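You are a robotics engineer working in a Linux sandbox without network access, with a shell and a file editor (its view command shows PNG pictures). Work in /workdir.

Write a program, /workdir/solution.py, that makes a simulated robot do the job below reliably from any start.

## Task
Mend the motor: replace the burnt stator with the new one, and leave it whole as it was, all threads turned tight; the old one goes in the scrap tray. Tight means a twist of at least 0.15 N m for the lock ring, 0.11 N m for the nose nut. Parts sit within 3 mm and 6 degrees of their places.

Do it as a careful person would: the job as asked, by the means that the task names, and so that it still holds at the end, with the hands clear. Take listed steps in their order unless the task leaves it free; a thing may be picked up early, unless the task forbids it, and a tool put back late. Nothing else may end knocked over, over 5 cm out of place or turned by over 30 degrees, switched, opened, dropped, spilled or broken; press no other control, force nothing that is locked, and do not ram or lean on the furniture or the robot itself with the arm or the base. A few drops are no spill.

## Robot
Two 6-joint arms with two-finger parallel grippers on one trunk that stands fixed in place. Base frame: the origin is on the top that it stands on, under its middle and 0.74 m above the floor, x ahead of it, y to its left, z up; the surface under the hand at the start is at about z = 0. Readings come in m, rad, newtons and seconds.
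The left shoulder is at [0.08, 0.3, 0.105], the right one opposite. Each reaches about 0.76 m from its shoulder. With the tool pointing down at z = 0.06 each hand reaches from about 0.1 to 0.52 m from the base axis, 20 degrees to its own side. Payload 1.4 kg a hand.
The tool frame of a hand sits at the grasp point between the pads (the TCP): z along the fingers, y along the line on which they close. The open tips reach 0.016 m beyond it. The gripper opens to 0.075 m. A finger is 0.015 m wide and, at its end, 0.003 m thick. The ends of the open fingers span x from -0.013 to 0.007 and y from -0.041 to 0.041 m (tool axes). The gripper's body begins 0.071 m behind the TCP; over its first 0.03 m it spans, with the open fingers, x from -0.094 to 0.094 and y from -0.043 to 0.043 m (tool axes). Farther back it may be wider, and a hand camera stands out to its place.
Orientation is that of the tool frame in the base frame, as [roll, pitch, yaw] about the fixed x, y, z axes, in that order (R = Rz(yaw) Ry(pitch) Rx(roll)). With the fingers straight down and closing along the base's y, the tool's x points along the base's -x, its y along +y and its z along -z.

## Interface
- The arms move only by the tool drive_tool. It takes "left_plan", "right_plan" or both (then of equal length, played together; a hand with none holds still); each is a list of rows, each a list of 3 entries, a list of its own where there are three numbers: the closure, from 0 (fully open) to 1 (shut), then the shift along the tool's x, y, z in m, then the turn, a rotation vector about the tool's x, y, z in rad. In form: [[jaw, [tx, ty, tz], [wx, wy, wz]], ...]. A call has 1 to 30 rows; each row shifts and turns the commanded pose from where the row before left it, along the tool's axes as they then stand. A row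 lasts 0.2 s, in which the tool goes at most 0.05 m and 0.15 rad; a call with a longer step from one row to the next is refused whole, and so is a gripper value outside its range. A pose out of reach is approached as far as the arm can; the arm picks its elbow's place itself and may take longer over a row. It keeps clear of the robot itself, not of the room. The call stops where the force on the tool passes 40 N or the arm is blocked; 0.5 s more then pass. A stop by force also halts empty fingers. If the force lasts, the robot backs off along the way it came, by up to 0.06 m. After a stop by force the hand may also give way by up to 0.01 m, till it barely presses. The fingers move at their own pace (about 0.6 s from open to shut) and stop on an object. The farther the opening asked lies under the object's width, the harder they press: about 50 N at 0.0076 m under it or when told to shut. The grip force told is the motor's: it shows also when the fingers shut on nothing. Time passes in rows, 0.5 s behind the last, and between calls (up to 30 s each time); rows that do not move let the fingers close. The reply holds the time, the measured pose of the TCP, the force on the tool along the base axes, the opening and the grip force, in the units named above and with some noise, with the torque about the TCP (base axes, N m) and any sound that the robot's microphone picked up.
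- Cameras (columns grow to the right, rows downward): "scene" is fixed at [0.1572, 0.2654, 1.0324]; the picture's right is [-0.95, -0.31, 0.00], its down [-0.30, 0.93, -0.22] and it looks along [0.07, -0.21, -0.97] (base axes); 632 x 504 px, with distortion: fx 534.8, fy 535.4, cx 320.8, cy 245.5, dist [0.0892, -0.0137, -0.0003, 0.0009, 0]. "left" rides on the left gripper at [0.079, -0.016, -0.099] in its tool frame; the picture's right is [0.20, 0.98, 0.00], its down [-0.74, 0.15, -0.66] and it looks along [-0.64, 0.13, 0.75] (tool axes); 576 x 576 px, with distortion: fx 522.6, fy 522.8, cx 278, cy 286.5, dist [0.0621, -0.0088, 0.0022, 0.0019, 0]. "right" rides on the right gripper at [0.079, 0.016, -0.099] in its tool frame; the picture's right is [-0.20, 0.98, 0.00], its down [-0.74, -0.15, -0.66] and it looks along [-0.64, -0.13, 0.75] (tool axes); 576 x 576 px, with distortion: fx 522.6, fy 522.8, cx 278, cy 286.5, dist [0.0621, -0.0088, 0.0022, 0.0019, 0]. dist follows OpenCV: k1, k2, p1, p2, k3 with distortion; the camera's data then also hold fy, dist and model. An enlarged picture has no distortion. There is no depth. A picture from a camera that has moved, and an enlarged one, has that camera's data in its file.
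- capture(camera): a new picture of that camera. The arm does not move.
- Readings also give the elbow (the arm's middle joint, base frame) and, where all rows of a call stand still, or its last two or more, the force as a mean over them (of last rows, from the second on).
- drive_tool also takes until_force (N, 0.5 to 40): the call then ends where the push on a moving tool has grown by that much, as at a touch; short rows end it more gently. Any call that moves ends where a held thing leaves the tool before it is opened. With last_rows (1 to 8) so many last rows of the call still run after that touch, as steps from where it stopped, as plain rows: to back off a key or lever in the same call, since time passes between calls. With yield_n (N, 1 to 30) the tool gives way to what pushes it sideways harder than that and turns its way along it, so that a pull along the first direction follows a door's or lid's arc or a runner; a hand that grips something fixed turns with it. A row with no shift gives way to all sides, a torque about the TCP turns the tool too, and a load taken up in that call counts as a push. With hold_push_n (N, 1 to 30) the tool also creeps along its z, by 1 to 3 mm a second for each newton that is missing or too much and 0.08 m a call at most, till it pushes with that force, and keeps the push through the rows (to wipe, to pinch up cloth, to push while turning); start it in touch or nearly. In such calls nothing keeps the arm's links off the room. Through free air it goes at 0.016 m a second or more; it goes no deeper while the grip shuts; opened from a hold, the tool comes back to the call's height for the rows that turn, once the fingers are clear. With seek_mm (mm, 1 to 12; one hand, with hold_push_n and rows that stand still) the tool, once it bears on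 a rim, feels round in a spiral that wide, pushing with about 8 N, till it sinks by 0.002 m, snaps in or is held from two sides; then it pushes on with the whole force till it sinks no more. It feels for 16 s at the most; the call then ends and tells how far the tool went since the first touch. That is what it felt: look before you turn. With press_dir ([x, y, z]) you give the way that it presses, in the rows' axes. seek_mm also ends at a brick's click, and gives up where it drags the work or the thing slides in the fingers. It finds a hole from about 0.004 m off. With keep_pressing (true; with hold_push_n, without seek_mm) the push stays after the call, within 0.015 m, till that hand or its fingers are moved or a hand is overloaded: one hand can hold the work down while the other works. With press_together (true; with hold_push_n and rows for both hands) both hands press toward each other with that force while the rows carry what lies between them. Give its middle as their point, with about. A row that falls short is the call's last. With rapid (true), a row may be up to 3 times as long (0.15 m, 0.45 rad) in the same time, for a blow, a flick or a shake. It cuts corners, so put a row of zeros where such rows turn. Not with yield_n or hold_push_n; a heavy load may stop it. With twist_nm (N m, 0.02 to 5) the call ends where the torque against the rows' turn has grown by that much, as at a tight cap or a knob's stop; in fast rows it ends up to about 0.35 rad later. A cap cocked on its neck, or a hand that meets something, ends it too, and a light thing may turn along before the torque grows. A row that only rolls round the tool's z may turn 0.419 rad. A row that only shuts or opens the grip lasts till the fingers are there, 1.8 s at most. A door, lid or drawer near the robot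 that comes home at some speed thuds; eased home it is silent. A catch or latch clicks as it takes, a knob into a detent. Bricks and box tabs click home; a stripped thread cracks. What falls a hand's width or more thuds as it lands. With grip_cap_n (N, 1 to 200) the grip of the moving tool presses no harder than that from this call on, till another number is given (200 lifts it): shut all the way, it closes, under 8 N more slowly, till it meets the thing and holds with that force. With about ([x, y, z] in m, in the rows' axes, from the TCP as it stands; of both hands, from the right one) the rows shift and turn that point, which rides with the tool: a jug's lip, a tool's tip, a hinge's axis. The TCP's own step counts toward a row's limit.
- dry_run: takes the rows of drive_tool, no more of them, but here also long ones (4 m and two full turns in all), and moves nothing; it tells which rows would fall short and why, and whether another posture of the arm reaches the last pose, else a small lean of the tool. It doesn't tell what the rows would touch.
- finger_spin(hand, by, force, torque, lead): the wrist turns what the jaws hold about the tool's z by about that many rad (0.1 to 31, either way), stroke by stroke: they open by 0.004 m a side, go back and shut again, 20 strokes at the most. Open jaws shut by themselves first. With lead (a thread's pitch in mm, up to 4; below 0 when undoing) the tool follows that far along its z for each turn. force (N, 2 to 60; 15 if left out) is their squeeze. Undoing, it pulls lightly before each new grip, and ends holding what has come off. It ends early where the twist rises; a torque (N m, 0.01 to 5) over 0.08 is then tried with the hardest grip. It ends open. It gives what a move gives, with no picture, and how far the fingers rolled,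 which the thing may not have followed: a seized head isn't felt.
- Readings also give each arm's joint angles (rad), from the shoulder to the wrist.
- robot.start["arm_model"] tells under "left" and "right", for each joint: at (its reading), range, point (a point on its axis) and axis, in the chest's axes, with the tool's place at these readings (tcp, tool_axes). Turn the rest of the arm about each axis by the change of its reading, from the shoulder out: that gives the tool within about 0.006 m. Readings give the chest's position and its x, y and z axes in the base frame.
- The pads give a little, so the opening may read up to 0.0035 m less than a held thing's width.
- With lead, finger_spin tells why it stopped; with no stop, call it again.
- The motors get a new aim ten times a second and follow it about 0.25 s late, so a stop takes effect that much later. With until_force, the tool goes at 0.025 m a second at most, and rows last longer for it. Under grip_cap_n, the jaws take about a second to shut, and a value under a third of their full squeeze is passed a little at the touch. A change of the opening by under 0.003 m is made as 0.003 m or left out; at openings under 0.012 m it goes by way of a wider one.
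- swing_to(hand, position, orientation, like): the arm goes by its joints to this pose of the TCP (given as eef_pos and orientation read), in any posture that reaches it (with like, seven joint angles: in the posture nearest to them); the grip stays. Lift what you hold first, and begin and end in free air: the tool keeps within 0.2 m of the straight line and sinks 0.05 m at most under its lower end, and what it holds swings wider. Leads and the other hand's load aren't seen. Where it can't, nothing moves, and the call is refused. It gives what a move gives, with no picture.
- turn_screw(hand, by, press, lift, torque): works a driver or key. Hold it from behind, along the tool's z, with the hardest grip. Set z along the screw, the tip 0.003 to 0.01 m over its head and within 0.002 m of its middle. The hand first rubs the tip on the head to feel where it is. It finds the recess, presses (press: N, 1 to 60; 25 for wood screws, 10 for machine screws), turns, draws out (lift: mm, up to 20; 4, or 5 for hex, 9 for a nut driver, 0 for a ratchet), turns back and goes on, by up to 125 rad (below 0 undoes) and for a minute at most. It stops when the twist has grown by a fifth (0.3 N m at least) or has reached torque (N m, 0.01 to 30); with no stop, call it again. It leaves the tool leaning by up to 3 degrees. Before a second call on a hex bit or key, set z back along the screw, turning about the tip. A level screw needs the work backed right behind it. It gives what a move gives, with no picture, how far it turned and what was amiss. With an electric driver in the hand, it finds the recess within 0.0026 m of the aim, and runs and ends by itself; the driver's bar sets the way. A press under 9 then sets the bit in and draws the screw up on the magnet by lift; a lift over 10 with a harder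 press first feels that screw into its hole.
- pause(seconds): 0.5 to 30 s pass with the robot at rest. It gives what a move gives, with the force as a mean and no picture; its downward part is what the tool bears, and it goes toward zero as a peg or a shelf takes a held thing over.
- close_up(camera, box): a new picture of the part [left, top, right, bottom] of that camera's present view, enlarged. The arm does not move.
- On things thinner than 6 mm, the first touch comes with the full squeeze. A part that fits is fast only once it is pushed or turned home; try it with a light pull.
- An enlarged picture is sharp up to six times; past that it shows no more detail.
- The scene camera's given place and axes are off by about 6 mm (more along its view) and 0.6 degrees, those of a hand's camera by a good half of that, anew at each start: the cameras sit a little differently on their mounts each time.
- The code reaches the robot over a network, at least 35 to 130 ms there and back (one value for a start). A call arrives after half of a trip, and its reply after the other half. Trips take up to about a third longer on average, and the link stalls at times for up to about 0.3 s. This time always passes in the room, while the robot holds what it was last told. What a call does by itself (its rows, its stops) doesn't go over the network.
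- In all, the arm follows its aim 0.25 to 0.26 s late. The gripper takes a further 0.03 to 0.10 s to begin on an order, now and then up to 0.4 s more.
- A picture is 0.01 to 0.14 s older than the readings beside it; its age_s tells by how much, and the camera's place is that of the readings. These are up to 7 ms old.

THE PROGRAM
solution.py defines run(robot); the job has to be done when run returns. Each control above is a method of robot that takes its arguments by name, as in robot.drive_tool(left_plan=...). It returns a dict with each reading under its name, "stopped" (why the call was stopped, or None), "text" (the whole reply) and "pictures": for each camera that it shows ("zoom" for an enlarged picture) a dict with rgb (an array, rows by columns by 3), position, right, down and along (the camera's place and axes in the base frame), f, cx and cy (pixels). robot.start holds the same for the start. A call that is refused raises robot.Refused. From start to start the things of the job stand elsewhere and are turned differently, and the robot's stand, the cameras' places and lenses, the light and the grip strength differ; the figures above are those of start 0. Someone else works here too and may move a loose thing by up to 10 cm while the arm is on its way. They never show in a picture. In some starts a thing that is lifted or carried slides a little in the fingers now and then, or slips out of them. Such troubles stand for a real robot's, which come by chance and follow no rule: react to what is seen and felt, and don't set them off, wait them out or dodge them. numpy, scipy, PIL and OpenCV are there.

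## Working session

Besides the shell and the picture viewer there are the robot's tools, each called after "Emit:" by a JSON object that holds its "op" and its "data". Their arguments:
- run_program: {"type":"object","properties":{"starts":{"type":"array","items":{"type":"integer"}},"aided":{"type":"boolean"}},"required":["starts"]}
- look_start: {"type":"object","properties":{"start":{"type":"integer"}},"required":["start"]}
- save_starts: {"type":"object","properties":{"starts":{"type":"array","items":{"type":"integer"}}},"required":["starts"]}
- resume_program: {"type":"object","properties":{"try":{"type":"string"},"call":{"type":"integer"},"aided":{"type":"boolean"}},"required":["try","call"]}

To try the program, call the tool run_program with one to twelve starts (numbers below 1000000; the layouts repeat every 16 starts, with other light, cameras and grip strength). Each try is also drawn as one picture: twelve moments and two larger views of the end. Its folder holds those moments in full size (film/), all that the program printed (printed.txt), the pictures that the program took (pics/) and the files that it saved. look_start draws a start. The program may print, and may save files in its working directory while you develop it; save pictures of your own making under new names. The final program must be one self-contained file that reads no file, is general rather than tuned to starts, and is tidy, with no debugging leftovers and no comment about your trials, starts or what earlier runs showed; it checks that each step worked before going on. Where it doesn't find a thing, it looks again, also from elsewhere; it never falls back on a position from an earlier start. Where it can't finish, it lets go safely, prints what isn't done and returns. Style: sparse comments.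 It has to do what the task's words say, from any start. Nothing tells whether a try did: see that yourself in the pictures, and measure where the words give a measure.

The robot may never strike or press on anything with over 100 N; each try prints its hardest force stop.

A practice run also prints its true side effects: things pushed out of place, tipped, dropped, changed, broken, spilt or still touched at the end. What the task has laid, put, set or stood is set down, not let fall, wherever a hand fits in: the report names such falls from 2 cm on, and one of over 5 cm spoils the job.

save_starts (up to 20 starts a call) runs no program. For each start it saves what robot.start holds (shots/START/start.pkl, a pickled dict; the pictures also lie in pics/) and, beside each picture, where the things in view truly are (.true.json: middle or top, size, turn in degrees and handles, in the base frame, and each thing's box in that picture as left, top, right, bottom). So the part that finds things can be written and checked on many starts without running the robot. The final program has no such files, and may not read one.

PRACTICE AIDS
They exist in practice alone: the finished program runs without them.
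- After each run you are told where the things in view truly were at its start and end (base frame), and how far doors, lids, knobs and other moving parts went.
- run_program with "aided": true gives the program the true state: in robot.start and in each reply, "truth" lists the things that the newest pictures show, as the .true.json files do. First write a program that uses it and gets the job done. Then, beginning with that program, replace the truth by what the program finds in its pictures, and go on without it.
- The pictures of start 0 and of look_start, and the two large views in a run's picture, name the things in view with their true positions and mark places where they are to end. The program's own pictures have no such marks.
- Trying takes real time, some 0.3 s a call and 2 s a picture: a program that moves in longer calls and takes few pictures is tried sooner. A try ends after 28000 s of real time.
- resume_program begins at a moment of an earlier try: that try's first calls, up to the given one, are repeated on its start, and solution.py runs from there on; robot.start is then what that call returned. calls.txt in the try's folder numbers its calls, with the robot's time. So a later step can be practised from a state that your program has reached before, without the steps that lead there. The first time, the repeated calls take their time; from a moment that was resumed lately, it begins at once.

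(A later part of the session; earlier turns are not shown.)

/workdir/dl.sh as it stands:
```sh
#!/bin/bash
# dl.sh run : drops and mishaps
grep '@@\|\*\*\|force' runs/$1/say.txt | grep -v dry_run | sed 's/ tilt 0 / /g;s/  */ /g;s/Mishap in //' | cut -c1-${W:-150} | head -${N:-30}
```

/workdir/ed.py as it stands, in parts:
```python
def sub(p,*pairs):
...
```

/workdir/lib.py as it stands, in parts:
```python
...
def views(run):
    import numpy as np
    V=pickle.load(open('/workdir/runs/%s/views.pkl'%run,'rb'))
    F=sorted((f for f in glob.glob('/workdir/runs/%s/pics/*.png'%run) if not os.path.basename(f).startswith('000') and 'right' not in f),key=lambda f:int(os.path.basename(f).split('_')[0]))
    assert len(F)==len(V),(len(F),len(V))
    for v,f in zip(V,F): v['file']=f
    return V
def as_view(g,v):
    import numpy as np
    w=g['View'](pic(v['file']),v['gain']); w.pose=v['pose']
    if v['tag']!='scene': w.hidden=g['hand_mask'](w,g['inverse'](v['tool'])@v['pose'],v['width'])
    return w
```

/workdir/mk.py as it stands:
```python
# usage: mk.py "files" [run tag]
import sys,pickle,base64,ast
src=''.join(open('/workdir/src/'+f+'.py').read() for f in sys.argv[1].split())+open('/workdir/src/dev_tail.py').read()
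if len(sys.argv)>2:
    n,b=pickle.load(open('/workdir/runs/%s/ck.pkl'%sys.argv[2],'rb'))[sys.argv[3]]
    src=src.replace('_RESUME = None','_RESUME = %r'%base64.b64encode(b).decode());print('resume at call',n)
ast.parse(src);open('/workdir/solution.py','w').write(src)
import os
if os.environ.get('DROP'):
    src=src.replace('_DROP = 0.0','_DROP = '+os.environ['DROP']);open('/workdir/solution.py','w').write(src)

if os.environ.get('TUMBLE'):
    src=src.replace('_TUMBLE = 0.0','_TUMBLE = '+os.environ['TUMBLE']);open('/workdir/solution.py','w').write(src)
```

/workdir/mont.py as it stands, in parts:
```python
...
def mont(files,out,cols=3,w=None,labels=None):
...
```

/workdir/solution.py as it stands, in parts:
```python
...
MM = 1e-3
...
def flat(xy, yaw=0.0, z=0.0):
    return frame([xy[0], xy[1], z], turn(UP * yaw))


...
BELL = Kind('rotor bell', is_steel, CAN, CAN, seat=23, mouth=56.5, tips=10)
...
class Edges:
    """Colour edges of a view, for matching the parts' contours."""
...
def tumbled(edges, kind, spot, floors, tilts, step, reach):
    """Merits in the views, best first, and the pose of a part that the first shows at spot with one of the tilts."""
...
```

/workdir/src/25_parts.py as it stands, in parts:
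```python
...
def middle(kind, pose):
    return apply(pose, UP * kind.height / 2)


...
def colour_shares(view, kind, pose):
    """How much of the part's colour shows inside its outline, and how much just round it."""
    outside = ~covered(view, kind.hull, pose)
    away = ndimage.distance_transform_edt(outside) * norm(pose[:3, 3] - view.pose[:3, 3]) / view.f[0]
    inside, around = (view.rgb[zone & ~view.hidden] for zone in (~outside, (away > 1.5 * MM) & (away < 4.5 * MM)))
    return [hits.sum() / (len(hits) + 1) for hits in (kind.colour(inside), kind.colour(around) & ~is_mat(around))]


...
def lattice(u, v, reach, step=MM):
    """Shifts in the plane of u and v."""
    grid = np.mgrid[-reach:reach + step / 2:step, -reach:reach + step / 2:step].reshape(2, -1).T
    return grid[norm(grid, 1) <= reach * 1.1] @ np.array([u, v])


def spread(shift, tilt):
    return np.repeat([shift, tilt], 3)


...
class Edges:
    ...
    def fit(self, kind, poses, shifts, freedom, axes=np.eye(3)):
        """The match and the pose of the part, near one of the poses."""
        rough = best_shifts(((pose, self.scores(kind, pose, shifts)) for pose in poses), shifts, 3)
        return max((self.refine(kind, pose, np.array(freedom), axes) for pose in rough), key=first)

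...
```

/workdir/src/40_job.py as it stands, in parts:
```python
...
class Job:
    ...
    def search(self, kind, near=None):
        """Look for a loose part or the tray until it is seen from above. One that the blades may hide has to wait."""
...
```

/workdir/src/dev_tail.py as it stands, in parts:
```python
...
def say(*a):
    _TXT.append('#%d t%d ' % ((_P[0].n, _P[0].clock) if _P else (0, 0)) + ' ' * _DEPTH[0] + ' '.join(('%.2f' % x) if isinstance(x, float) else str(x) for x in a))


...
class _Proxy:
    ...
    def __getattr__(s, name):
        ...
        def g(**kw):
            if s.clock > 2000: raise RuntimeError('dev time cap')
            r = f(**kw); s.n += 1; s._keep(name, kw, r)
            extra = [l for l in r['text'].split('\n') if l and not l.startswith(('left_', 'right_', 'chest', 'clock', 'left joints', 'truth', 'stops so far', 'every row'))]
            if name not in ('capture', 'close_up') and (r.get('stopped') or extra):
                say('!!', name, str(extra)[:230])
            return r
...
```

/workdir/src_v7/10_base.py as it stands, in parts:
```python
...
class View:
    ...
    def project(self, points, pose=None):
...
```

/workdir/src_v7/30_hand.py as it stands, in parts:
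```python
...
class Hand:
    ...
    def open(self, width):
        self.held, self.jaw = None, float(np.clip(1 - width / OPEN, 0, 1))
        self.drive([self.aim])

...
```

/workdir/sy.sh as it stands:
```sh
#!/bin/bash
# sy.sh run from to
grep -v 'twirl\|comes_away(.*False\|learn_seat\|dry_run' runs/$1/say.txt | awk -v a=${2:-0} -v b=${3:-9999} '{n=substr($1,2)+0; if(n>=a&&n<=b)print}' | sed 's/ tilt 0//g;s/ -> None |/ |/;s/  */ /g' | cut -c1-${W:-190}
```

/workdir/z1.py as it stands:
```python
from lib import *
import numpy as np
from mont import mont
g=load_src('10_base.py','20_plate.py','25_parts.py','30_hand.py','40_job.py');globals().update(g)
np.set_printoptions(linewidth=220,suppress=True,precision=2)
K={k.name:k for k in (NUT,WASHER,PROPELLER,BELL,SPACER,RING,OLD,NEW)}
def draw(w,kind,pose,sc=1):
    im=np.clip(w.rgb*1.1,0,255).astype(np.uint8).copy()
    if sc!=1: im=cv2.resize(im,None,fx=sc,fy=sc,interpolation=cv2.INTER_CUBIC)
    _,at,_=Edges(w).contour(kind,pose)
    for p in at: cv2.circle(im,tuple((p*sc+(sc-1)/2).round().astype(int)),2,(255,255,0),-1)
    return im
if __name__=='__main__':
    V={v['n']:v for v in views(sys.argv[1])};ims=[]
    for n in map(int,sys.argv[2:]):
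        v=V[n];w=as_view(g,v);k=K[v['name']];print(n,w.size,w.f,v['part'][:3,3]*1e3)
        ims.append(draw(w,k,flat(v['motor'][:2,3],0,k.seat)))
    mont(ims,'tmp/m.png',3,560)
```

```bash
cd /workdir; W=200 ./sy.sh 040_start136 253 420 | grep -v 'fetch\|put_on\|still_bare' | cut -c1-178 | head -60
```

```text
#253 t397 @@ DROP rotor bell lean 1.07 | tcp[ 85.5 249.3 72.9] r0.98 l1.05 w53.0 foot[ 94.3 268.5 59.5] hold[ 1.2 0. 25. ] 4.0 tw-0.05
#254 t398 ** Mishap in park(bell): the part slipped out of the fingers | tcp[ 85.6 249.4 72.8] r0.99 l1.05 w75.0 tw-0.05
#254 t398 recover(bell)
#255 t399 search(bell [412.7 353.5])
#258 t402 sight(bell . [412.7 353.5] 0.12) -> T[368.9 282.7 6.3] tilt 15 yaw -1 {[0.375, 0.277] z-0.001 yaw -14.0 tilt 172 n258}
#267 t418 study(bell . T[368.9 282.7 6.3] tilt 15 yaw -1) -> ((0.7753 0.5037 0.4666 0.4404) T[373.6 282.7 -0.2] tilt 11 yaw -1) {[0.375, 0.277] z-0.001 yaw -14.0 tilt 172 n267}
#267 t418 take_off(bell)
#267 t418 pick(bell .)
#270 t439 sight(bell . [377.1 283.2] 0.02) -> T[380.9 290.8 7.7] tilt 18 yaw -2 {[0.375, 0.277] z-0.001 yaw -14.0 tilt 172 n270}
#270 t439 ** Mishap in pick(bell .): the rotor bell is not where it was | tcp[ 65.4 155.7 75. ] r-0.87 l-0.35 w75.0 tw-0.01
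#270 t439 recover(bell)
#271 t446 search(bell [373.6 282.7])
#274 t449 sight(bell . [373.6 282.7] 0.12) -> T[373.6 283.3 -2.2] tilt 13 yaw -1 {[0.375, 0.277] z-0.001 yaw -14.0 tilt 172 n274}
#283 t459 study(bell . T[373.6 283.3 -2.2] tilt 13 yaw -1) -> ((0.5281 0.4782 0.4246 0.3886) T[369.6 285.7 0. ] tilt 10 yaw -1) {[0.375, 0.277] z-0.001 yaw -14.0 tilt 172 n283}
#287 t483 !! drive_tool ['the left forearm leant on something, up to 15 N', 'stopped in row 6 (left hand): the arm was blocked; the commanded pose is now the measured one']
#287 t483 ** Mishap in search(bell [373.6 282.7]): stopped in row 6 (left hand): the arm was blocked; the commanded pose is now the measured one | tcp[-347.3 50.2 140.7] r0.01 l-
#287 t483 recover(bell)
#288 t484 search(bell [373.6 282.7])
#291 t489 sight(bell . [373.6 282.7] 0.12) -> T[373. 284. -1.] tilt 11 yaw -1 {[0.375, 0.277] z-0.001 yaw -14.0 tilt 172 n291}
#300 t500 study(bell . T[373. 284. -1.] tilt 11 yaw -1) -> ((0.5461 0.4828 0.469 0.4184) T[369.1 284.8 0.6] tilt 10 yaw -1) {[0.375, 0.277] z-0.001 yaw -14.0 tilt 172 n300}
#304 t525 !! drive_tool ['the left forearm leant on something, up to 15 N']
#305 t525 sight(bell . [-186.1 158.1] 0.12) -> None {[0.375, 0.277] z-0.001 yaw -14.0 tilt 172 n304}
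#307 t539 !! drive_tool ['the left forearm leant on something, up to 10 N']
#308 t539 sight(bell . [ 59.9 -213.9] 0.12) -> None {[0.375, 0.277] z-0.001 yaw -14.0 tilt 172 n304}
#311 t553 sight(bell . [593.9 316.1] 0.12) -> None {[0.375, 0.277] z-0.001 yaw -14.0 tilt 172 n304}
#317 t558 sight(bell . [261.9 618.1] 0.12) -> None {[0.375, 0.277] z-0.001 yaw -14.0 tilt 172 n304}
#320 t568 sight(bell . [163.9 514.1] 0.12) -> None {[0.375, 0.277] z-0.001 yaw -14.0 tilt 172 n304}
#323 t577 sight(bell . [223.9 578.1] 0.12) -> None {[0.375, 0.277] z-0.001 yaw -14.0 tilt 172 n304}
#329 t589 sight(bell . [385.9 292.1] 0.12) -> T[374.1 283.4 -3.1] tilt 11 yaw -1 {[0.375, 0.277] z-0.001 yaw -14.0 tilt 172 n329}
#338 t599 study(bell . T[374.1 283.4 -3.1] tilt 11 yaw -1) -> ((0.5525 0.508 0.4992 0.3888) T[369.3 285.1 -0. ] tilt 10 yaw -1) {[0.375, 0.277] z-0.001 yaw -14.0 tilt 172 n338}
#341 t618 sight(bell . [249.9 600.1] 0.12) -> None {[0.375, 0.277] z-0.001 yaw -14.0 tilt 172 n340}
#344 t627 sight(bell . [285.9 640.1] 0.12) -> None {[0.375, 0.277] z-0.001 yaw -14.0 tilt 172 n340}
#350 t640 sight(bell . [273.9 358.1] 0.12) -> None {[0.375, 0.277] z-0.001 yaw -14.0 tilt 172 n350}
#353 t659 sight(bell . [325.9 258.1] 0.12) -> T[372. 284.9 1.3] tilt 10 yaw -1 {[0.375, 0.277] z-0.001 yaw -14.0 tilt 172 n353}
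#362 t669 study(bell . T[372. 284.9 1.3] tilt 10 yaw -1) -> ((0.5549 0.5499 0.4673 0.3993) T[369.9 283.6 1.3] tilt 9 yaw -1) {[0.375, 0.277] z-0.001 yaw -14.0 tilt 172 n362}
#368 t692 sight(bell . [287.9 324.1] 0.12) -> T[373.8 285.2 -1.6] tilt 12 yaw -1 {[0.375, 0.277] z-0.001 yaw -14.0 tilt 172 n368}
#377 t702 study(bell . T[373.8 285.2 -1.6] tilt 12 yaw -1) -> ((0.5998 0.54 0.47 0.4153) T[374.3 285.3 -2. ] tilt 12 yaw -1) {[0.375, 0.277] z-0.001 yaw -14.0 tilt 172 n377}
#383 t727 sight(bell . [ 369.9 -143.9] 0.12) -> None {[0.375, 0.277] z-0.001 yaw -14.0 tilt 172 n379}
#386 t731 sight(bell . [507.9 -17.9] 0.12) -> None {[0.375, 0.277] z-0.001 yaw -14.0 tilt 172 n379}
#389 t736 sight(bell . [463.9 -67.9] 0.12) -> None {[0.375, 0.277] z-0.001 yaw -14.0 tilt 172 n379}
#395 t744 sight(bell . [399.9 90.1] 0.12) -> None {[0.375, 0.277] z-0.001 yaw -14.0 tilt 172 n379}
#398 t766 sight(bell . [289.9 132.1] 0.12) -> None {[0.375, 0.277] z-0.001 yaw -14.0 tilt 172 n398}
#404 t792 sight(bell . [ 101.9 -203.9] 0.12) -> None {[0.375, 0.277] z-0.001 yaw -14.0 tilt 172 n400}
```

```bash
cd /workdir; W=200 ./sy.sh 040_start137 136 330 | grep 'nut\|\*\*' | cut -c1-178 | head -16; echo ...; W=200 ./sy.sh 040_start137 1000 1850 | grep -v 'sight\|sharpen\|still_bare\|level_on\|measure\|shut\|set_down\|press\|plate' | cut -c1-100 | cut -d'|' -f1 | tr '\n' ';' | cut -c1-2500
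```

```text
#136 t200 @@ DROP nose nut lean 1.08 | tcp[-48.8 92.7 73.5] r0.99 l1.08 w21.4 foot[-34.2 102.5 63.3] hold[ 0.6 0. 20.3] -0.2 tw-0.03
#137 t201 ** Mishap in park(nut): the part slipped out of the fingers | tcp[-48.7 93.3 72.6] r0.99 l1.08 w74.9 tw0.02
#137 t201 recover(nut)
#138 t202 search(nut [242.9 224.3])
#141 t206 sight(nut . [242.9 224.3] 0.12) -> T[256.1 173.9 13.1] tilt 59 yaw -44 {[0.112, 0.235] z-0.002 yaw -134.0 tilt 90 n141}
#150 t217 study(nut . T[256.1 173.9 13.1] tilt 59 yaw -44) -> ((0.4531 0.3414 0.3343 0.1285) T[265.1 159.3 5.7] tilt 14 yaw 19) {[0.112, 0.234] z-0.003 yaw -134.0 tilt 90 n150}
#154 t229 sight(nut . [ 98.1 414. ] 0.12) -> None {[0.112, 0.234] z-0.003 yaw -134.0 tilt 90 n154}
#158 t242 sight(nut . [-89.9 296. ] 0.12) -> None {[0.112, 0.234] z-0.003 yaw -134.0 tilt 90 n158}
#161 t252 sight(nut . [402.1 316. ] 0.12) -> None {[0.112, 0.234] z-0.003 yaw -134.0 tilt 90 n161}
#167 t267 sight(nut . [228.1 620. ] 0.12) -> None {[0.112, 0.234] z-0.003 yaw -134.0 tilt 90 n167}
#170 t272 sight(nut . [128.1 518. ] 0.12) -> None {[0.112, 0.234] z-0.003 yaw -134.0 tilt 90 n170}
#173 t276 sight(nut . [160.1 550. ] 0.12) -> None {[0.112, 0.234] z-0.003 yaw -134.0 tilt 90 n173}
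#182 t285 sight(nut . [430.1 202. ] 0.12) -> None {[0.112, 0.234] z-0.003 yaw -134.0 tilt 90 n182}
#188 t294 sight(nut . [430.1 -32. ] 0.12) -> None {[0.112, 0.234] z-0.003 yaw -134.0 tilt 90 n188}
#191 t299 sight(nut . [452.1 8. ] 0.12) -> None {[0.112, 0.234] z-0.003 yaw -134.0 tilt 90 n191}
#194 t304 sight(nut . [256.1 148. ] 0.12) -> None {[0.112, 0.234] z-0.003 yaw -134.0 tilt 90 n194}
...
#1007 t1611 offer(ring);#1018 t1622 screw_on(ring);#1075 t1716 tighten(ring) -> True ;#1078 t1718 put_on(spacer);#1078 t1718 fetch(spacer);#1078 t1718 pick(spacer .);#1097 t1732 offer(spacer);#1112 t1747 put_on(bell);#1112 t1747 fetch(bell);#1112 t1747 pick(bell .);#1125 t1760 offer(bell);#1143 t1777 put_on(propeller);#1143 t1777 fetch(propeller);#1143 t1777 pick(propeller .);#1157 t1795 offer(propeller);#1171 t1808 put_on(washer);#1171 t1808 fetch(washer);#1171 t1808 pick(washer .);#1183 t1818 offer(washer);#1196 t1831 put_on(nut);#1196 t1831 fetch(nut);#1196 t1831 pick(nut .);#1585 t1831 pick(nut .);#1763 t1921 ** Mishap in pick(nut .): the nose nut is not where it was ;#1763 t1921 recover(nut);#1764 t1923 search(nut [113.3 238.3]);#1788 t1939 study(nut . T[102.6 243.9 12.1] tilt 90 yaw -44) -> ((0.7772 0.7632 0.5232) T[101.7 243.;#1788 t1939 put_on(nut);#1788 t1939 fetch(nut);#1788 t1939 pick(nut .);#1796 t1949 !! drive_tool ['the left forearm leant on something, up to 11 N'];#1799 t1951 !! drive_tool ["left hand out of reach, approached as far as the arm can: row 1 (row 1: ;#1799 t1951 ** Short in pick(nut .): out of reach ;#1799 t1951 recover(nut);#1800 t1951 !! drive_tool ['the left forearm leant on something, up to 6 N'];#1800 t1951 search(nut [100.7 242.7]);#1814 t1955 !! drive_tool ["left hand out of reach, approached as far as the arm can: row 1 (row 1: ;#1815 t1955 !! drive_tool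 ["left hand out of reach, approached as far as the arm can: row 1 (row 1: ;#1816 t1956 !! drive_tool ["left hand out of reach, approached as far as the arm can: row 1 (row 1: ;#1817 t1957 !! drive_tool ["left hand out of reach, approached as far as the arm can: row 1 (row 1: ;#1818 t1958 !! drive_tool ["left hand out of reach, approached as far as the arm can: row 1 (row 1: ;#1819 t1958 !! drive_tool ["left hand out of reach, approached as far as the arm can: row 1 (row 1: ;#1843 t2002 Traceback (most recent call last):;#1843 t2002 real 2590 cpu 685 calls 1843;
```

```bash
cd /workdir; cat > tmp/q13.py <<'E'
import glob,pickle,re,numpy as np
for f in sorted(glob.glob('runs/0[2-4][0-9]_*/log.pkl')):
    try: L=pickle.load(open(f,'rb'))
    except Exception: continue
    prev=None;out=[]
    for e in L:
        i,name,kw,rep=e[:4]
        if not isinstance(rep,dict) or 'left_eef_pos' not in rep: continue
        p=np.array(rep['left_eef_pos'])
        t=' '.join(str(k)+' '+str(v) for k,v in rep.items() if k!='truth' and isinstance(v,(str,bool,type(None))))
        m=re.search(r'the (\w+ \w+) leant on something, up to (\d+)',t)
        def pol(p): d=p[:2]-[.08,.3];return '(%.2f,%.2f,%.2f|r%.2f az%.2f)'%(*p,np.hypot(*d),np.arctan2(d[1],d[0]))
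        if m: out.append('  #%d %s %sN %s->%s'%(i,m[1][5:],m[2],pol(prev),pol(p)))
        prev=p
    if out: print(f[5:-8],len(out));print('\n'.join(out[:3]))
E
python3 tmp/q13.py
```

```text
028_start47 2
  #286 forearm 13N (-0.04,0.29,0.11|r0.12 az-3.06)->(-0.02,0.14,0.14|r0.19 az-2.14)
  #290 forearm 5N (-0.02,0.14,0.14|r0.19 az-2.14)->(-0.00,0.17,0.14|r0.15 az-2.14)
029_start71 1
  #202 forearm 6N (0.36,0.29,0.03|r0.28 az-0.02)->(0.37,0.26,0.07|r0.29 az-0.15)
030_start88 1
  #476 forearm 18N (-0.14,0.15,0.13|r0.27 az-2.54)->(-0.01,0.11,0.13|r0.21 az-2.03)
040_start136 3
  #287 forearm 15N (0.05,0.15,0.14|r0.15 az-1.75)->(-0.00,0.17,0.14|r0.16 az-2.13)
  #304 forearm 15N (0.05,0.15,0.14|r0.15 az-1.75)->(-0.14,0.18,0.14|r0.25 az-2.64)
  #307 forearm 10N (-0.14,0.18,0.14|r0.25 az-2.64)->(0.07,-0.14,0.14|r0.44 az-1.60)
040_start137 9
  #1796 forearm 11N (0.14,0.22,0.06|r0.10 az-0.96)->(0.13,0.22,0.03|r0.09 az-1.01)
  #1799 forearm 6N (0.13,0.22,0.03|r0.09 az-1.01)->(0.13,0.22,0.03|r0.09 az-1.01)
  #1800 forearm 6N (0.13,0.22,0.03|r0.09 az-1.01)->(0.13,0.22,0.03|r0.09 az-1.01)
```

```bash
cd /workdir; cat > tmp/e_136.py <<'E'
import sys; sys.path.insert(0,'/workdir')
from ed import sub
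sub('40_job',"(at[0] > 0.05 or at[1] > 0.11))","(at[0] > 0.04 or at[1] > 0.33))",
"else [9, 10, 16])","else [9, 10, 14, 15, 16])")
E
python3 tmp/e_136.py; ./clean.sh; sed -i 's/s.clock > 2000/s.clock > 3000/' src/dev_tail.py; python3 mk.py "10_base 20_plate 25_parts 30_hand 40_job"; grep -n "^_TUMBLE\|^_DROP" solution.py
cat > tmp/q14.py <<'E'
import sys; sys.path.insert(0,'/workdir')
from z1 import *
import time
class H: pass
for r,ns in (('040_start136',(258,267)),('039_start130',(223,232))):
    V=[v for v in views(r) if ns[0]<=v['n']<=ns[1] and v['tag']=='watch'];W=[as_view(g,v) for v in V]
    t=V[0]['truth']['rotor bell'];c=np.r_[t['centre'][:2],0.02]
    for extra in ([9,10,16],[9,10,14,15,16]):
        t0=time.time();m,p=tumbled([Edges(w) for w in W],BELL,flat(c,0,c[2]),np.arange(-4,13,4)*MM,np.array(list(range(9))+extra)*np.pi/16,0.16,5*MM)
        print(r,len(W),t['tilt'],np.round(m,2),round(np.degrees(np.arccos(p[2,2]))),round(time.time()-t0))
E
python3 tmp/q14.py
```

```text
1973 lines; over 120: 0 over 130: 0 max 120
2136:_DROP = 0.0
2160:_TUMBLE = 0.0
040_start136 4 172 [0.72 0.27 0.23 0.18] 10 10
040_start136 4 172 [0.61 0.39 0.32 0.23] 171 11
039_start130 4 163 [0.71 0.7  0.65 0.49] 16 10
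039_start130 4 163 [0.71 0.7  0.65 0.49] 16 12
```

```bash
cd /workdir; cat > tmp/q14.py <<'E'
import sys; sys.path.insert(0,'/workdir')
from z1 import *
ims=[]
for r,ns in (('040_start136',(258,267)),('039_start130',(223,232))):
    V=[v for v in views(r) if ns[0]<=v['n']<=ns[1] and v['tag']=='watch'];W=[as_view(g,v) for v in V]
    t=V[0]['truth']['rotor bell'];c=np.r_[t['centre'][:2],0.02];E=[Edges(w) for w in W]
    for st in ([1,2],[14,15]):
        m,p=tumbled(E,BELL,flat(c,0,c[2]),np.arange(-4,13,4)*MM,np.array(st)*np.pi/16,0.16,5*MM)
        fits=[e.fit(BELL,[p],lattice(X,Y,5*MM),spread(3*MM,0.07)) for e in E]
        print(r,st,np.round(m,2),round(np.degrees(np.arccos(p[2,2]))),[(round(f[0],2),np.round(colour_shares(e.view,BELL,f[1]),2).tolist()) for e,f in zip(E,fits)])
    for w,f in zip(W,fits):
        im=draw(w,BELL,f[1],2);at=(w.project(middle(BELL,f[1]))*2).astype(int).clip(200,950);ims.append(im[at[1]-200:at[1]+200,at[0]-200:at[0]+200])
mont(ims,'tmp/m.png',4,400)
E
python3 tmp/q14.py
```

```text
040_start136 [1, 2] [0.72 0.27 0.23 0.18] 10 [(np.float32(0.74), [0.94, 0.0]), (np.float32(0.67), [0.97, 0.33]), (np.float32(0.68), [0.96, 0.23]), (np.float32(0.76), [0.98, 0.24])]
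040_start136 [14, 15] [0.61 0.39 0.32 0.23] 171 [(np.float32(0.61), [0.94, 0.0]), (np.float32(0.78), [0.96, 0.33]), (np.float32(0.8), [0.96, 0.24]), (np.float32(0.8), [0.98, 0.24])]
039_start130 [1, 2] [0.71 0.7  0.65 0.49] 16 [(np.float32(0.65), [0.96, 0.0]), (np.float32(0.7), [0.95, 0.01]), (np.float32(0.62), [0.97, 0.09]), (np.float32(0.67), [0.97, 0.05])]
039_start130 [14, 15] [0.58 0.55 0.54 0.52] 158 [(np.float32(0.49), [0.96, 0.25]), (np.float32(0.5), [0.95, 0.03]), (np.float32(0.53), [0.94, 0.04]), (np.float32(0.57), [0.97, 0.05])]
```

View /workdir/tmp/m.png

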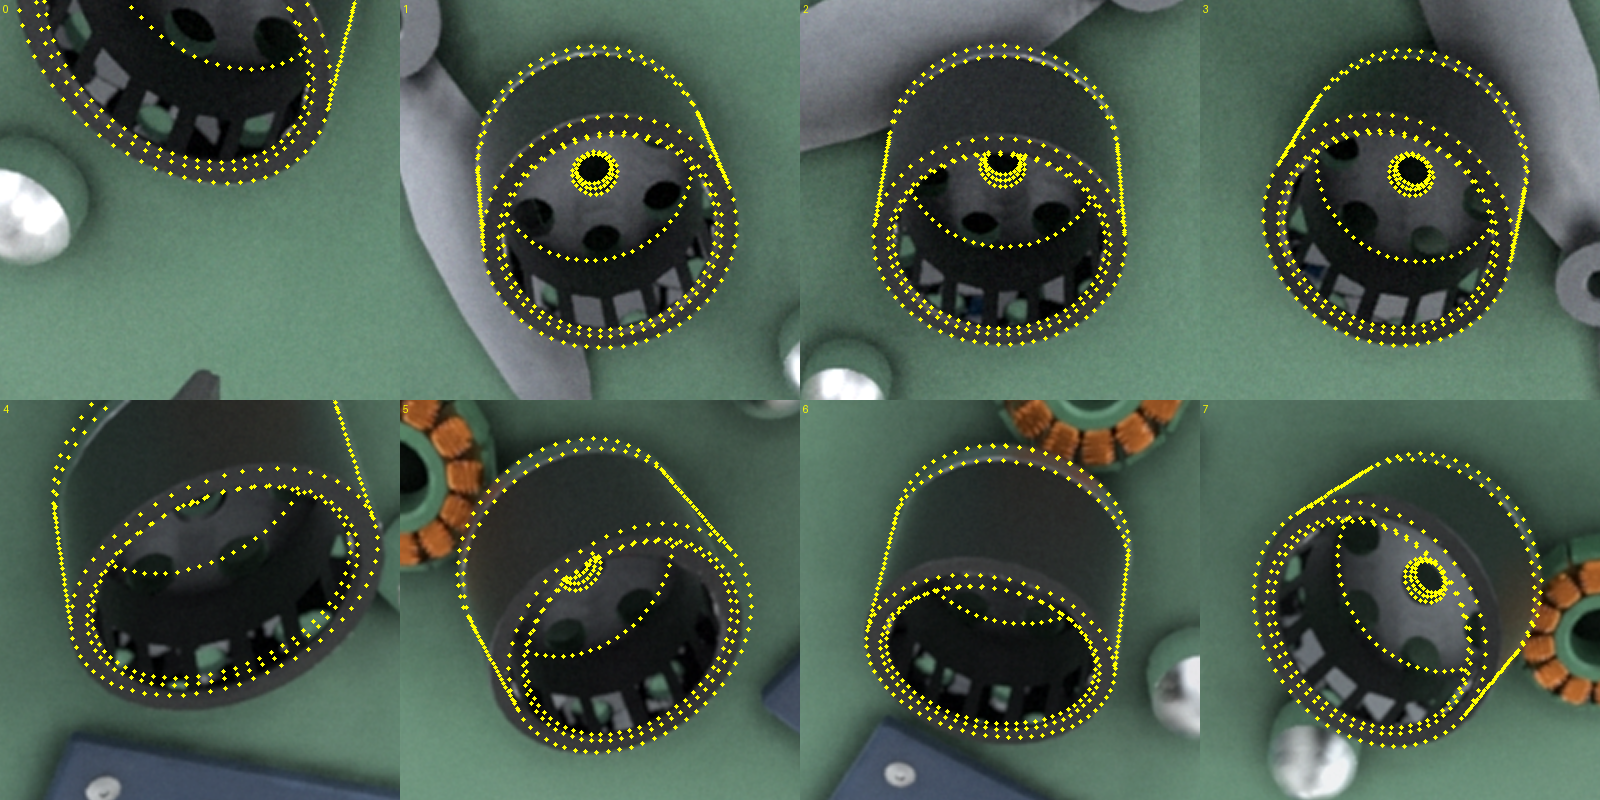

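Emit:
{"op": "run_program", "data": {"starts": [145,146,147,148,149,150,215,152,153,154,155,156], "aided": true}}

```text
start 145: the program ran to its end; ended at 890 s after 687 calls; force stops 0; side effects: none; picture: runs/041_start145/film.png
truly, at the start (base frame, m): new stator middle [0.186, 0.123, 0.007], turned 135.0 degrees; rotor bell middle [0.396, 0.17, 0.041], turned -135.0 degrees; long propeller middle [0.396, 0.17, 0.065], turned -135.0 degrees; propeller washer middle [0.396, 0.17, 0.074], turned -135.0 degrees; nose nut middle [0.396, 0.17, 0.091], turned -135.0 degrees; scrap tray top [0.326, -0.001, 0.004], turned -147.0 degrees; scrap tray middle [0.326, -0.001, 0.013], turned -147.0 degrees; leaflet middle [0.638, -0.055, 0.133], turned -121.0 degrees
truly, at the end (base frame, m): new stator middle [0.396, 0.17, 0.029], turned 156.0 degrees; rotor bell middle [0.396, 0.17, 0.041], turned -50.0 degrees; long propeller middle [0.396, 0.169, 0.065], turned -135.0 degrees; propeller washer middle [0.396, 0.169, 0.074], turned -135.0 degrees; lock ring middle [0.396, 0.17, 0.04], turned -124.0 degrees; nose nut middle [0.396, 0.17, 0.091], turned -70.0 degrees; burnt stator middle [0.325, 0.0, 0.011], turned -163.0 degrees; scrap tray top [0.326, -0.001, 0.004], turned -147.0 degrees; scrap tray middle [0.326, -0.001, 0.013], turned -147.0 degrees; leaflet middle [0.638, -0.055, 0.133], turned -121.0 degrees

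start 146: the program ran to its end; ended at 881 s after 631 calls; force stops 0; side effects: none; picture: runs/041_start146/film.png
truly, at the start (base frame, m): new stator middle [0.197, 0.255, 0.007], turned 24.0 degrees; rotor bell middle [0.361, 0.205, 0.041], turned -135.0 degrees; long propeller middle [0.361, 0.205, 0.065], turned -135.0 degrees; propeller washer middle [0.361, 0.205, 0.074], turned -135.0 degrees; nose nut middle [0.361, 0.205, 0.091], turned -135.0 degrees; burnt stator middle [0.361, 0.205, 0.029], turned -135.0 degrees; scrap tray top [0.291, 0.025, 0.004], turned 115.0 degrees; scrap tray middle [0.291, 0.025, 0.013], turned 115.0 degrees; leaflet middle [0.608, -0.011, 0.133], turned -128.0 degrees
truly, at the end (base frame, m): new stator middle [0.361, 0.205, 0.029], turned 13.0 degrees; rotor bell middle [0.361, 0.205, 0.041], turned -135.0 degrees; long propeller middle [0.361, 0.205, 0.065], turned -135.0 degrees; propeller washer middle [0.36, 0.205, 0.074], turned -130.0 degrees; lock ring middle [0.361, 0.205, 0.04], turned -132.0 degrees; nose nut middle [0.361, 0.205, 0.091], turned -61.0 degrees; burnt stator middle [0.284, 0.028, 0.011], turned -90.0 degrees; scrap tray top [0.291, 0.025, 0.004], turned 115.0 degrees; scrap tray middle [0.291, 0.025, 0.013], turned 115.0 degrees; leaflet middle [0.608, -0.011, 0.133], turned -128.0 degrees

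start 147: the program ran to its end; ended at 876 s after 638 calls; force stops 0; side effects: none; picture: runs/041_start147/film.png
truly, at the start (base frame, m): new stator middle [0.136, 0.209, 0.007], turned -159.0 degrees; rotor bell middle [0.29, 0.134, 0.041], turned -135.0 degrees; long propeller middle [0.29, 0.134, 0.065], turned -135.0 degrees; nose nut middle [0.29, 0.134, 0.091], turned -135.0 degrees; scrap tray top [0.244, -0.026, 0.004], turned -126.0 degrees; scrap tray middle [0.244, -0.026, 0.013], turned -126.0 degrees; leaflet middle [0.579, -0.016, 0.133], turned -139.0 degrees
truly, at the end (base frame, m): new stator middle [0.29, 0.134, 0.029], turned -179.0 degrees; rotor bell middle [0.29, 0.135, 0.041], turned -135.0 degrees; long propeller middle [0.29, 0.135, 0.065], turned -136.0 degrees; propeller washer middle [0.29, 0.134, 0.074], turned -137.0 degrees; lock ring middle [0.29, 0.134, 0.04], turned -121.0 degrees; nose nut middle [0.29, 0.134, 0.091], turned -42.0 degrees; burnt stator middle [0.247, -0.023, 0.011], turned -160.0 degrees; scrap tray top [0.244, -0.026, 0.004], turned -126.0 degrees; scrap tray middle [0.244, -0.026, 0.013], turned -126.0 degrees; leaflet middle [0.579, -0.016, 0.133], turned -139.0 degrees

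start 148: the program ran to its end; ended at 950 s after 711 calls; force stops 0; side effects: none; picture: runs/041_start148/film.png
truly, at the start (base frame, m): new stator middle [0.454, 0.113, 0.007], turned -35.0 degrees; rotor bell middle [0.325, 0.17, 0.041], turned -135.0 degrees; long propeller middle [0.325, 0.17, 0.065], turned -135.0 degrees; propeller washer middle [0.325, 0.17, 0.074], turned -135.0 degrees; nose nut middle [0.325, 0.17, 0.091], turned -135.0 degrees; burnt stator middle [0.325, 0.17, 0.029], turned -135.0 degrees; scrap tray top [0.226, 0.024, 0.004], turned -69.0 degrees; scrap tray middle [0.226, 0.024, 0.013], turned -69.0 degrees; leaflet middle [0.602, -0.117, 0.133], turned -135.0 degrees
truly, at the end (base frame, m): new stator middle [0.326, 0.169, 0.029], turned -37.0 degrees; rotor bell middle [0.325, 0.17, 0.041], turned -133.0 degrees; long propeller middle [0.325, 0.17, 0.065], turned -132.0 degrees; propeller washer middle [0.325, 0.17, 0.074], turned -141.0 degrees; lock ring middle [0.325, 0.17, 0.04], turned 59.0 degrees; nose nut middle [0.325, 0.17, 0.091], turned -53.0 degrees; burnt stator middle [0.226, 0.029, 0.011], turned -90.0 degrees; scrap tray top [0.226, 0.024, 0.004], turned -69.0 degrees; scrap tray middle [0.226, 0.024, 0.013], turned -69.0 degrees; leaflet middle [0.602, -0.117, 0.133], turned -135.0 degrees

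start 149: the program ran to its end; ended at 856 s after 629 calls; force stops 0; side effects: none; picture: runs/041_start149/film.png
truly, at the start (base frame, m): new stator middle [0.122, 0.021, 0.007], turned 151.0 degrees; rotor bell middle [0.361, 0.205, 0.041], turned -135.0 degrees; long propeller middle [0.361, 0.205, 0.065], turned -135.0 degrees; propeller washer middle [0.361, 0.205, 0.074], turned -135.0 degrees; nose nut middle [0.361, 0.205, 0.091], turned -135.0 degrees; scrap tray top [0.255, -0.014, 0.004], turned -135.0 degrees; leaflet middle [0.611, 0.046, 0.133], turned -148.0 degrees; scrap tray middle [0.255, -0.014, 0.013], turned -135.0 degrees
truly, at the end (base frame, m): new stator middle [0.361, 0.205, 0.029], turned -152.0 degrees; rotor bell middle [0.36, 0.205, 0.041], turned -135.0 degrees; long propeller middle [0.361, 0.205, 0.065], turned -136.0 degrees; propeller washer middle [0.36, 0.205, 0.074], turned -130.0 degrees; lock ring middle [0.361, 0.205, 0.04], turned -128.0 degrees; nose nut middle [0.361, 0.205, 0.091], turned -60.0 degrees; burnt stator middle [0.258, -0.015, 0.011], turned -176.0 degrees; scrap tray top [0.255, -0.014, 0.004], turned -135.0 degrees; scrap tray middle [0.255, -0.014, 0.013], turned -135.0 degrees; leaflet middle [0.611, 0.046, 0.133], turned -148.0 degrees

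start 150: the program ran to its end; ended at 898 s after 629 calls; force stops 0; side effects: none; picture: runs/041_start150/film.png
truly, at the start (base frame, m): new stator middle [0.269, 0.049, 0.007], turned 134.0 degrees; rotor bell middle [0.255, 0.17, 0.041], turned -135.0 degrees; long propeller middle [0.255, 0.17, 0.065], turned -135.0 degrees; propeller washer middle [0.255, 0.17, 0.074], turned -135.0 degrees; nose nut middle [0.255, 0.17, 0.091], turned -135.0 degrees; burnt stator middle [0.255, 0.17, 0.029], turned -135.0 degrees; scrap tray top [0.13, 0.092, 0.004], turned 126.0 degrees; leaflet middle [0.568, 0.04, 0.133], turned -120.0 degrees; scrap tray middle [0.13, 0.092, 0.013], turned 126.0 degrees
truly, at the end (base frame, m): new stator middle [0.254, 0.17, 0.029], turned 151.0 degrees; rotor bell middle [0.255, 0.17, 0.041], turned -136.0 degrees; long propeller middle [0.255, 0.17, 0.065], turned -135.0 degrees; propeller washer middle [0.255, 0.169, 0.074], turned -145.0 degrees; lock ring middle [0.255, 0.17, 0.04], turned -117.0 degrees; nose nut middle [0.255, 0.17, 0.091], turned -38.0 degrees; burnt stator middle [0.132, 0.1, 0.011], turned 119.0 degrees; scrap tray top [0.13, 0.092, 0.004], turned 126.0 degrees; scrap tray middle [0.13, 0.092, 0.013], turned 126.0 degrees; leaflet middle [0.568, 0.04, 0.133], turned -120.0 degrees

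start 215: the program ran to its end; ended at 980 s after 746 calls; force stops 0; side effects: none; picture: runs/041_start215/film.png
truly, at the start (base frame, m): new stator middle [0.433, -0.046, 0.007], turned 9.0 degrees; rotor bell middle [0.45, 0.09, 0.041], turned 180.0 degrees; long propeller middle [0.45, 0.09, 0.065], turned -180.0 degrees; propeller washer middle [0.45, 0.09, 0.074], turned -180.0 degrees; lock ring middle [0.45, 0.09, 0.04], turned -180.0 degrees; nose nut middle [0.45, 0.09, 0.091], turned 180.0 degrees; burnt stator middle [0.45, 0.09, 0.029], turned -180.0 degrees; scrap tray top [0.22, 0.01, 0.004], turned -180.0 degrees; leaflet middle [0.557, -0.281, 0.133], turned -175.0 degrees; scrap tray middle [0.22, 0.01, 0.013], turned -180.0 degrees
truly, at the end (base frame, m): new stator middle [0.45, 0.09, 0.029], turned 23.0 degrees; rotor bell middle [0.45, 0.09, 0.041], turned 180.0 degrees; long propeller middle [0.45, 0.09, 0.065], turned -179.0 degrees; propeller washer middle [0.45, 0.09, 0.074], turned 152.0 degrees; lock ring middle [0.45, 0.09, 0.04], turned 116.0 degrees; nose nut middle [0.45, 0.09, 0.091], turned -35.0 degrees; burnt stator middle [0.223, 0.014, 0.011], turned 137.0 degrees; scrap tray top [0.22, 0.01, 0.004], turned 180.0 degrees; leaflet middle [0.557, -0.281, 0.133], turned -175.0 degrees; scrap tray middle [0.22, 0.01, 0.013], turned 180.0 degrees

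start 152: the program ran to its end; ended at 860 s after 643 calls; force stops 0; side effects: none; picture: runs/041_start152/film.png
truly, at the start (base frame, m): new stator middle [0.188, 0.022, 0.007], turned -106.0 degrees; rotor bell middle [0.325, 0.099, 0.041], turned -135.0 degrees; long propeller middle [0.325, 0.099, 0.065], turned -135.0 degrees; propeller washer middle [0.325, 0.099, 0.074], turned -135.0 degrees; nose nut middle [0.325, 0.099, 0.091], turned -135.0 degrees; burnt stator middle [0.325, 0.099, 0.029], turned -135.0 degrees; scrap tray top [0.219, -0.12, 0.004], turned -135.0 degrees; scrap tray middle [0.219, -0.12, 0.013], turned -135.0 degrees; leaflet middle [0.579, -0.121, 0.133], turned -137.0 degrees
truly, at the end (base frame, m): new stator middle [0.325, 0.099, 0.029], turned -80.0 degrees; rotor bell middle [0.325, 0.1, 0.041], turned -49.0 degrees; long propeller middle [0.325, 0.099, 0.065], turned -136.0 degrees; propeller washer middle [0.325, 0.099, 0.074], turned -138.0 degrees; lock ring middle [0.325, 0.099, 0.04], turned -124.0 degrees; nose nut middle [0.325, 0.099, 0.091], turned -37.0 degrees; burnt stator middle [0.216, -0.119, 0.011], turned -157.0 degrees; scrap tray top [0.219, -0.12, 0.004], turned -135.0 degrees; scrap tray middle [0.219, -0.12, 0.013], turned -135.0 degrees; leaflet middle [0.579, -0.121, 0.133], turned -137.0 degrees

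start 153: the program ran to its end; ended at 886 s after 643 calls; force stops 0; side effects: none; picture: runs/041_start153/film.png
truly, at the start (base frame, m): new stator middle [0.399, 0.135, 0.007], turned -145.0 degrees; rotor bell middle [0.29, 0.134, 0.041], turned -135.0 degrees; long propeller middle [0.29, 0.134, 0.065], turned -135.0 degrees; propeller washer middle [0.29, 0.134, 0.074], turned -135.0 degrees; lock ring middle [0.29, 0.134, 0.04], turned -135.0 degrees; nose nut middle [0.29, 0.134, 0.091], turned -135.0 degrees; burnt stator middle [0.29, 0.134, 0.029], turned -135.0 degrees; scrap tray top [0.184, -0.085, 0.004], turned -135.0 degrees; leaflet middle [0.464, -0.159, 0.133], turned -123.0 degrees; scrap tray middle [0.184, -0.085, 0.013], turned -135.0 degrees
truly, at the end (base frame, m): new stator middle [0.29, 0.134, 0.029], turned -155.0 degrees; rotor bell middle [0.29, 0.135, 0.041], turned -136.0 degrees; long propeller middle [0.29, 0.134, 0.065], turned -135.0 degrees; propeller washer middle [0.29, 0.134, 0.074], turned -137.0 degrees; lock ring middle [0.29, 0.134, 0.04], turned -124.0 degrees; nose nut middle [0.29, 0.134, 0.091], turned -47.0 degrees; burnt stator middle [0.186, -0.086, 0.011], turned -151.0 degrees; scrap tray top [0.184, -0.085, 0.004], turned -135.0 degrees; leaflet middle [0.464, -0.159, 0.133], turned -123.0 degrees; scrap tray middle [0.184, -0.085, 0.013], turned -135.0 degrees

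start 154: the program ran to its end; ended at 913 s after 622 calls; force stops 0; side effects: none; picture: runs/041_start154/film.png
truly, at the start (base frame, m): new stator middle [0.332, 0.006, 0.007], turned 94.0 degrees; rotor bell middle [0.29, 0.134, 0.041], turned -135.0 degrees; long propeller middle [0.29, 0.134, 0.065], turned -135.0 degrees; propeller washer middle [0.29, 0.134, 0.074], turned -135.0 degrees; lock ring middle [0.29, 0.134, 0.04], turned -135.0 degrees; nose nut middle [0.29, 0.134, 0.091], turned -135.0 degrees; burnt stator middle [0.29, 0.134, 0.029], turned -135.0 degrees; scrap tray top [0.184, -0.085, 0.004], turned -135.0 degrees; leaflet middle [0.528, -0.07, 0.133], turned -147.0 degrees; scrap tray middle [0.184, -0.085, 0.013], turned -135.0 degrees
truly, at the end (base frame, m): new stator middle [0.29, 0.134, 0.029], turned 39.0 degrees; rotor bell middle [0.29, 0.134, 0.041], turned -138.0 degrees; long propeller middle [0.29, 0.134, 0.065], turned -134.0 degrees; propeller washer middle [0.29, 0.134, 0.074], turned -138.0 degrees; lock ring middle [0.29, 0.134, 0.04], turned -124.0 degrees; nose nut middle [0.29, 0.134, 0.091], turned -52.0 degrees; burnt stator middle [0.183, -0.08, 0.011], turned -159.0 degrees; scrap tray top [0.184, -0.085, 0.004], turned -135.0 degrees; leaflet middle [0.528, -0.07, 0.133], turned -147.0 degrees; scrap tray middle [0.184, -0.085, 0.013], turned -135.0 degrees

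start 155: the program ran to its end; ended at 879 s after 650 calls; force stops 0; side effects: none; picture: runs/041_start155/film.png
truly, at the start (base frame, m): new stator middle [0.168, -0.03, 0.007], turned -83.0 degrees; rotor bell middle [0.325, 0.099, 0.041], turned -135.0 degrees; long propeller middle [0.325, 0.099, 0.065], turned -135.0 degrees; propeller washer middle [0.325, 0.099, 0.074], turned -135.0 degrees; lock ring middle [0.325, 0.099, 0.04], turned -135.0 degrees; nose nut middle [0.325, 0.099, 0.091], turned -135.0 degrees; scrap tray top [0.219, -0.12, 0.004], turned -135.0 degrees; scrap tray middle [0.219, -0.12, 0.013], turned -135.0 degrees; leaflet middle [0.586, 0.026, 0.133], turned -123.0 degrees
truly, at the end (base frame, m): new stator middle [0.326, 0.099, 0.029], turned -48.0 degrees; rotor bell middle [0.325, 0.099, 0.041], turned -137.0 degrees; long propeller middle [0.325, 0.099, 0.065], turned -134.0 degrees; propeller washer middle [0.326, 0.099, 0.074], turned -149.0 degrees; lock ring middle [0.325, 0.099, 0.04], turned -125.0 degrees; nose nut middle [0.325, 0.099, 0.091], turned -47.0 degrees; burnt stator middle [0.226, -0.122, 0.011], turned -157.0 degrees; scrap tray top [0.219, -0.12, 0.004], turned -135.0 degrees; scrap tray middle [0.219, -0.12, 0.013], turned -135.0 degrees; leaflet middle [0.586, 0.026, 0.133], turned -123.0 degrees

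start 156: the program ran to its end; ended at 915 s after 678 calls; force stops 0; side effects: none; picture: runs/041_start156/film.png
truly, at the start (base frame, m): new stator middle [0.437, 0.031, 0.007], turned 36.0 degrees; rotor bell middle [0.361, 0.134, 0.041], turned -135.0 degrees; long propeller middle [0.361, 0.134, 0.065], turned -135.0 degrees; propeller washer middle [0.361, 0.134, 0.074], turned -135.0 degrees; lock ring middle [0.361, 0.134, 0.04], turned -135.0 degrees; nose nut middle [0.361, 0.134, 0.091], turned -135.0 degrees; scrap tray top [0.235, -0.044, 0.004], turned -59.0 degrees; leaflet middle [0.598, -0.192, 0.133], turned -134.0 degrees; scrap tray middle [0.235, -0.044, 0.013], turned -59.0 degrees
truly, at the end (base frame, m): new stator middle [0.361, 0.135, 0.029], turned 44.0 degrees; rotor bell middle [0.36, 0.134, 0.041], turned -48.0 degrees; long propeller middle [0.36, 0.135, 0.065], turned -136.0 degrees; propeller washer middle [0.361, 0.134, 0.074], turned -140.0 degrees; lock ring middle [0.361, 0.134, 0.04], turned -130.0 degrees; nose nut middle [0.361, 0.134, 0.091], turned -74.0 degrees; burnt stator middle [0.247, -0.038, 0.011], turned 113.0 degrees; scrap tray top [0.235, -0.044, 0.004], turned -59.0 degrees; leaflet middle [0.598, -0.192, 0.133], turned -134.0 degrees; scrap tray middle [0.235, -0.044, 0.013], turned -59.0 degrees
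```

```bash
cd /workdir; for s in 145 146 147 148 149 150 215 152 153 154 155 156; do echo "== $s feel $(grep -c feel_round runs/041_start$s/say.txt) tw $(grep 'tighten.*True' runs/041_start$s/say.txt | grep -o 'tw[-0-9.]*' | tr '\n' ' ') $(grep -o 'crack\|thud\|leant' runs/041_start$s/say.txt | sort | uniq -c | tr '\n' ' ')"; W=120 N=8 ./dl.sh 041_start$s | cut -d'|' -f1; done
cat > tmp/q7b.py <<'E'
import glob,re,collections,numpy as np,sys
D=collections.defaultdict(list);re_=collections.Counter()
for f in sorted(glob.glob('runs/04[0-9]_*/say.txt')):
    rows=[]
    for l in open(f):
        m=re.search(r'#(\d+).* shut\((\w+) T\[\s*([-\d.]+)\s+([-\d.]+)\s+([-\d.]+)\s*\].*-> None \| tcp\[\s*([-\d.]+)\s+([-\d.]+)\s+([-\d.]+)\s*\] r([-\d.]+) l([-\d.]+) w([\d.]+).*hold\[\s*([-\d.]+)\s+([-\d.]+)\s+([-\d.]+)',l)
        if m and abs(float(m[6]))<5 and abs(float(m[7]))<5:
            lean=float(m[10]); corner=6 if lean>0 else -4
            tip=float(m[8])-16*np.cos(lean)-corner*np.sin(lean)
            if rows and int(m[1])-rows[-1][1]==4: re_[rows.pop()[0]]+=1
            rows.append((m[2],int(m[1]),round(float(tip-float(m[5])),1)))
    for k,n,t in rows: D[k].append(t)
for k,v in D.items():
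    a=np.array(v);print(k,len(a),'regrips',re_[k],'mean %.2f sd %.2f'%(a.mean(),a.std()),sorted(v)[:3],sorted(v)[-3:])
E
python3 tmp/q7b.py
```

```text
== 145 feel 4 tw tw0.36 tw0.31  
#412 t546 ** pick(spacer .): the brass spacer is not where it was 
== 146 feel 4 tw tw0.34 tw0.33  
== 147 feel 1 tw tw0.33 tw0.27  
== 148 feel 1 tw tw0.41 tw0.26  
#426 t579 ** pick(spacer .): the brass spacer is not where it was 
== 149 feel 1 tw tw0.38 tw0.28  
== 150 feel 1 tw tw0.33 tw0.26  
#486 t669 ** pick(washer .): the propeller washer is not where it was 
== 215 feel 1 tw tw0.33 tw0.27  
== 152 feel 1 tw tw0.34 tw0.36  
== 153 feel 1 tw tw0.33 tw0.29  
== 154 feel 4 tw tw0.33 tw0.30  
== 155 feel 1 tw tw0.38 tw0.35  
== 156 feel 5 tw tw0.37 tw0.27  
#505 t667 ** press(0.06): the propeller does not go down the shaft 
#564 t725 ** screw_on(nut): the hand cannot turn here 
nut 478 regrips 44 mean 4.60 sd 0.71 [2.1, 2.4, 2.5] [5.9, 6.0, 6.0]
washer 24 regrips 2 mean 3.32 sd 0.79 [1.6, 1.9, 2.8] [4.2, 4.3, 5.8]
propeller 24 regrips 1 mean 2.15 sd 0.98 [0.6, 0.8, 1.2] [3.2, 4.1, 4.5]
bell 24 regrips 2 mean 9.45 sd 0.71 [8.5, 8.6, 8.6] [10.5, 10.6, 11.1]
spacer 24 regrips 3 mean 1.11 sd 0.58 [0.2, 0.4, 0.4] [1.9, 2.5, 2.6]
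ring 241 regrips 18 mean 3.34 sd 0.61 [1.7, 1.8, 1.9] [4.5, 4.5, 4.5]
stator 23 regrips 2 mean 1.97 sd 0.78 [0.5, 1.1, 1.1] [3.2, 3.2, 3.4]
```

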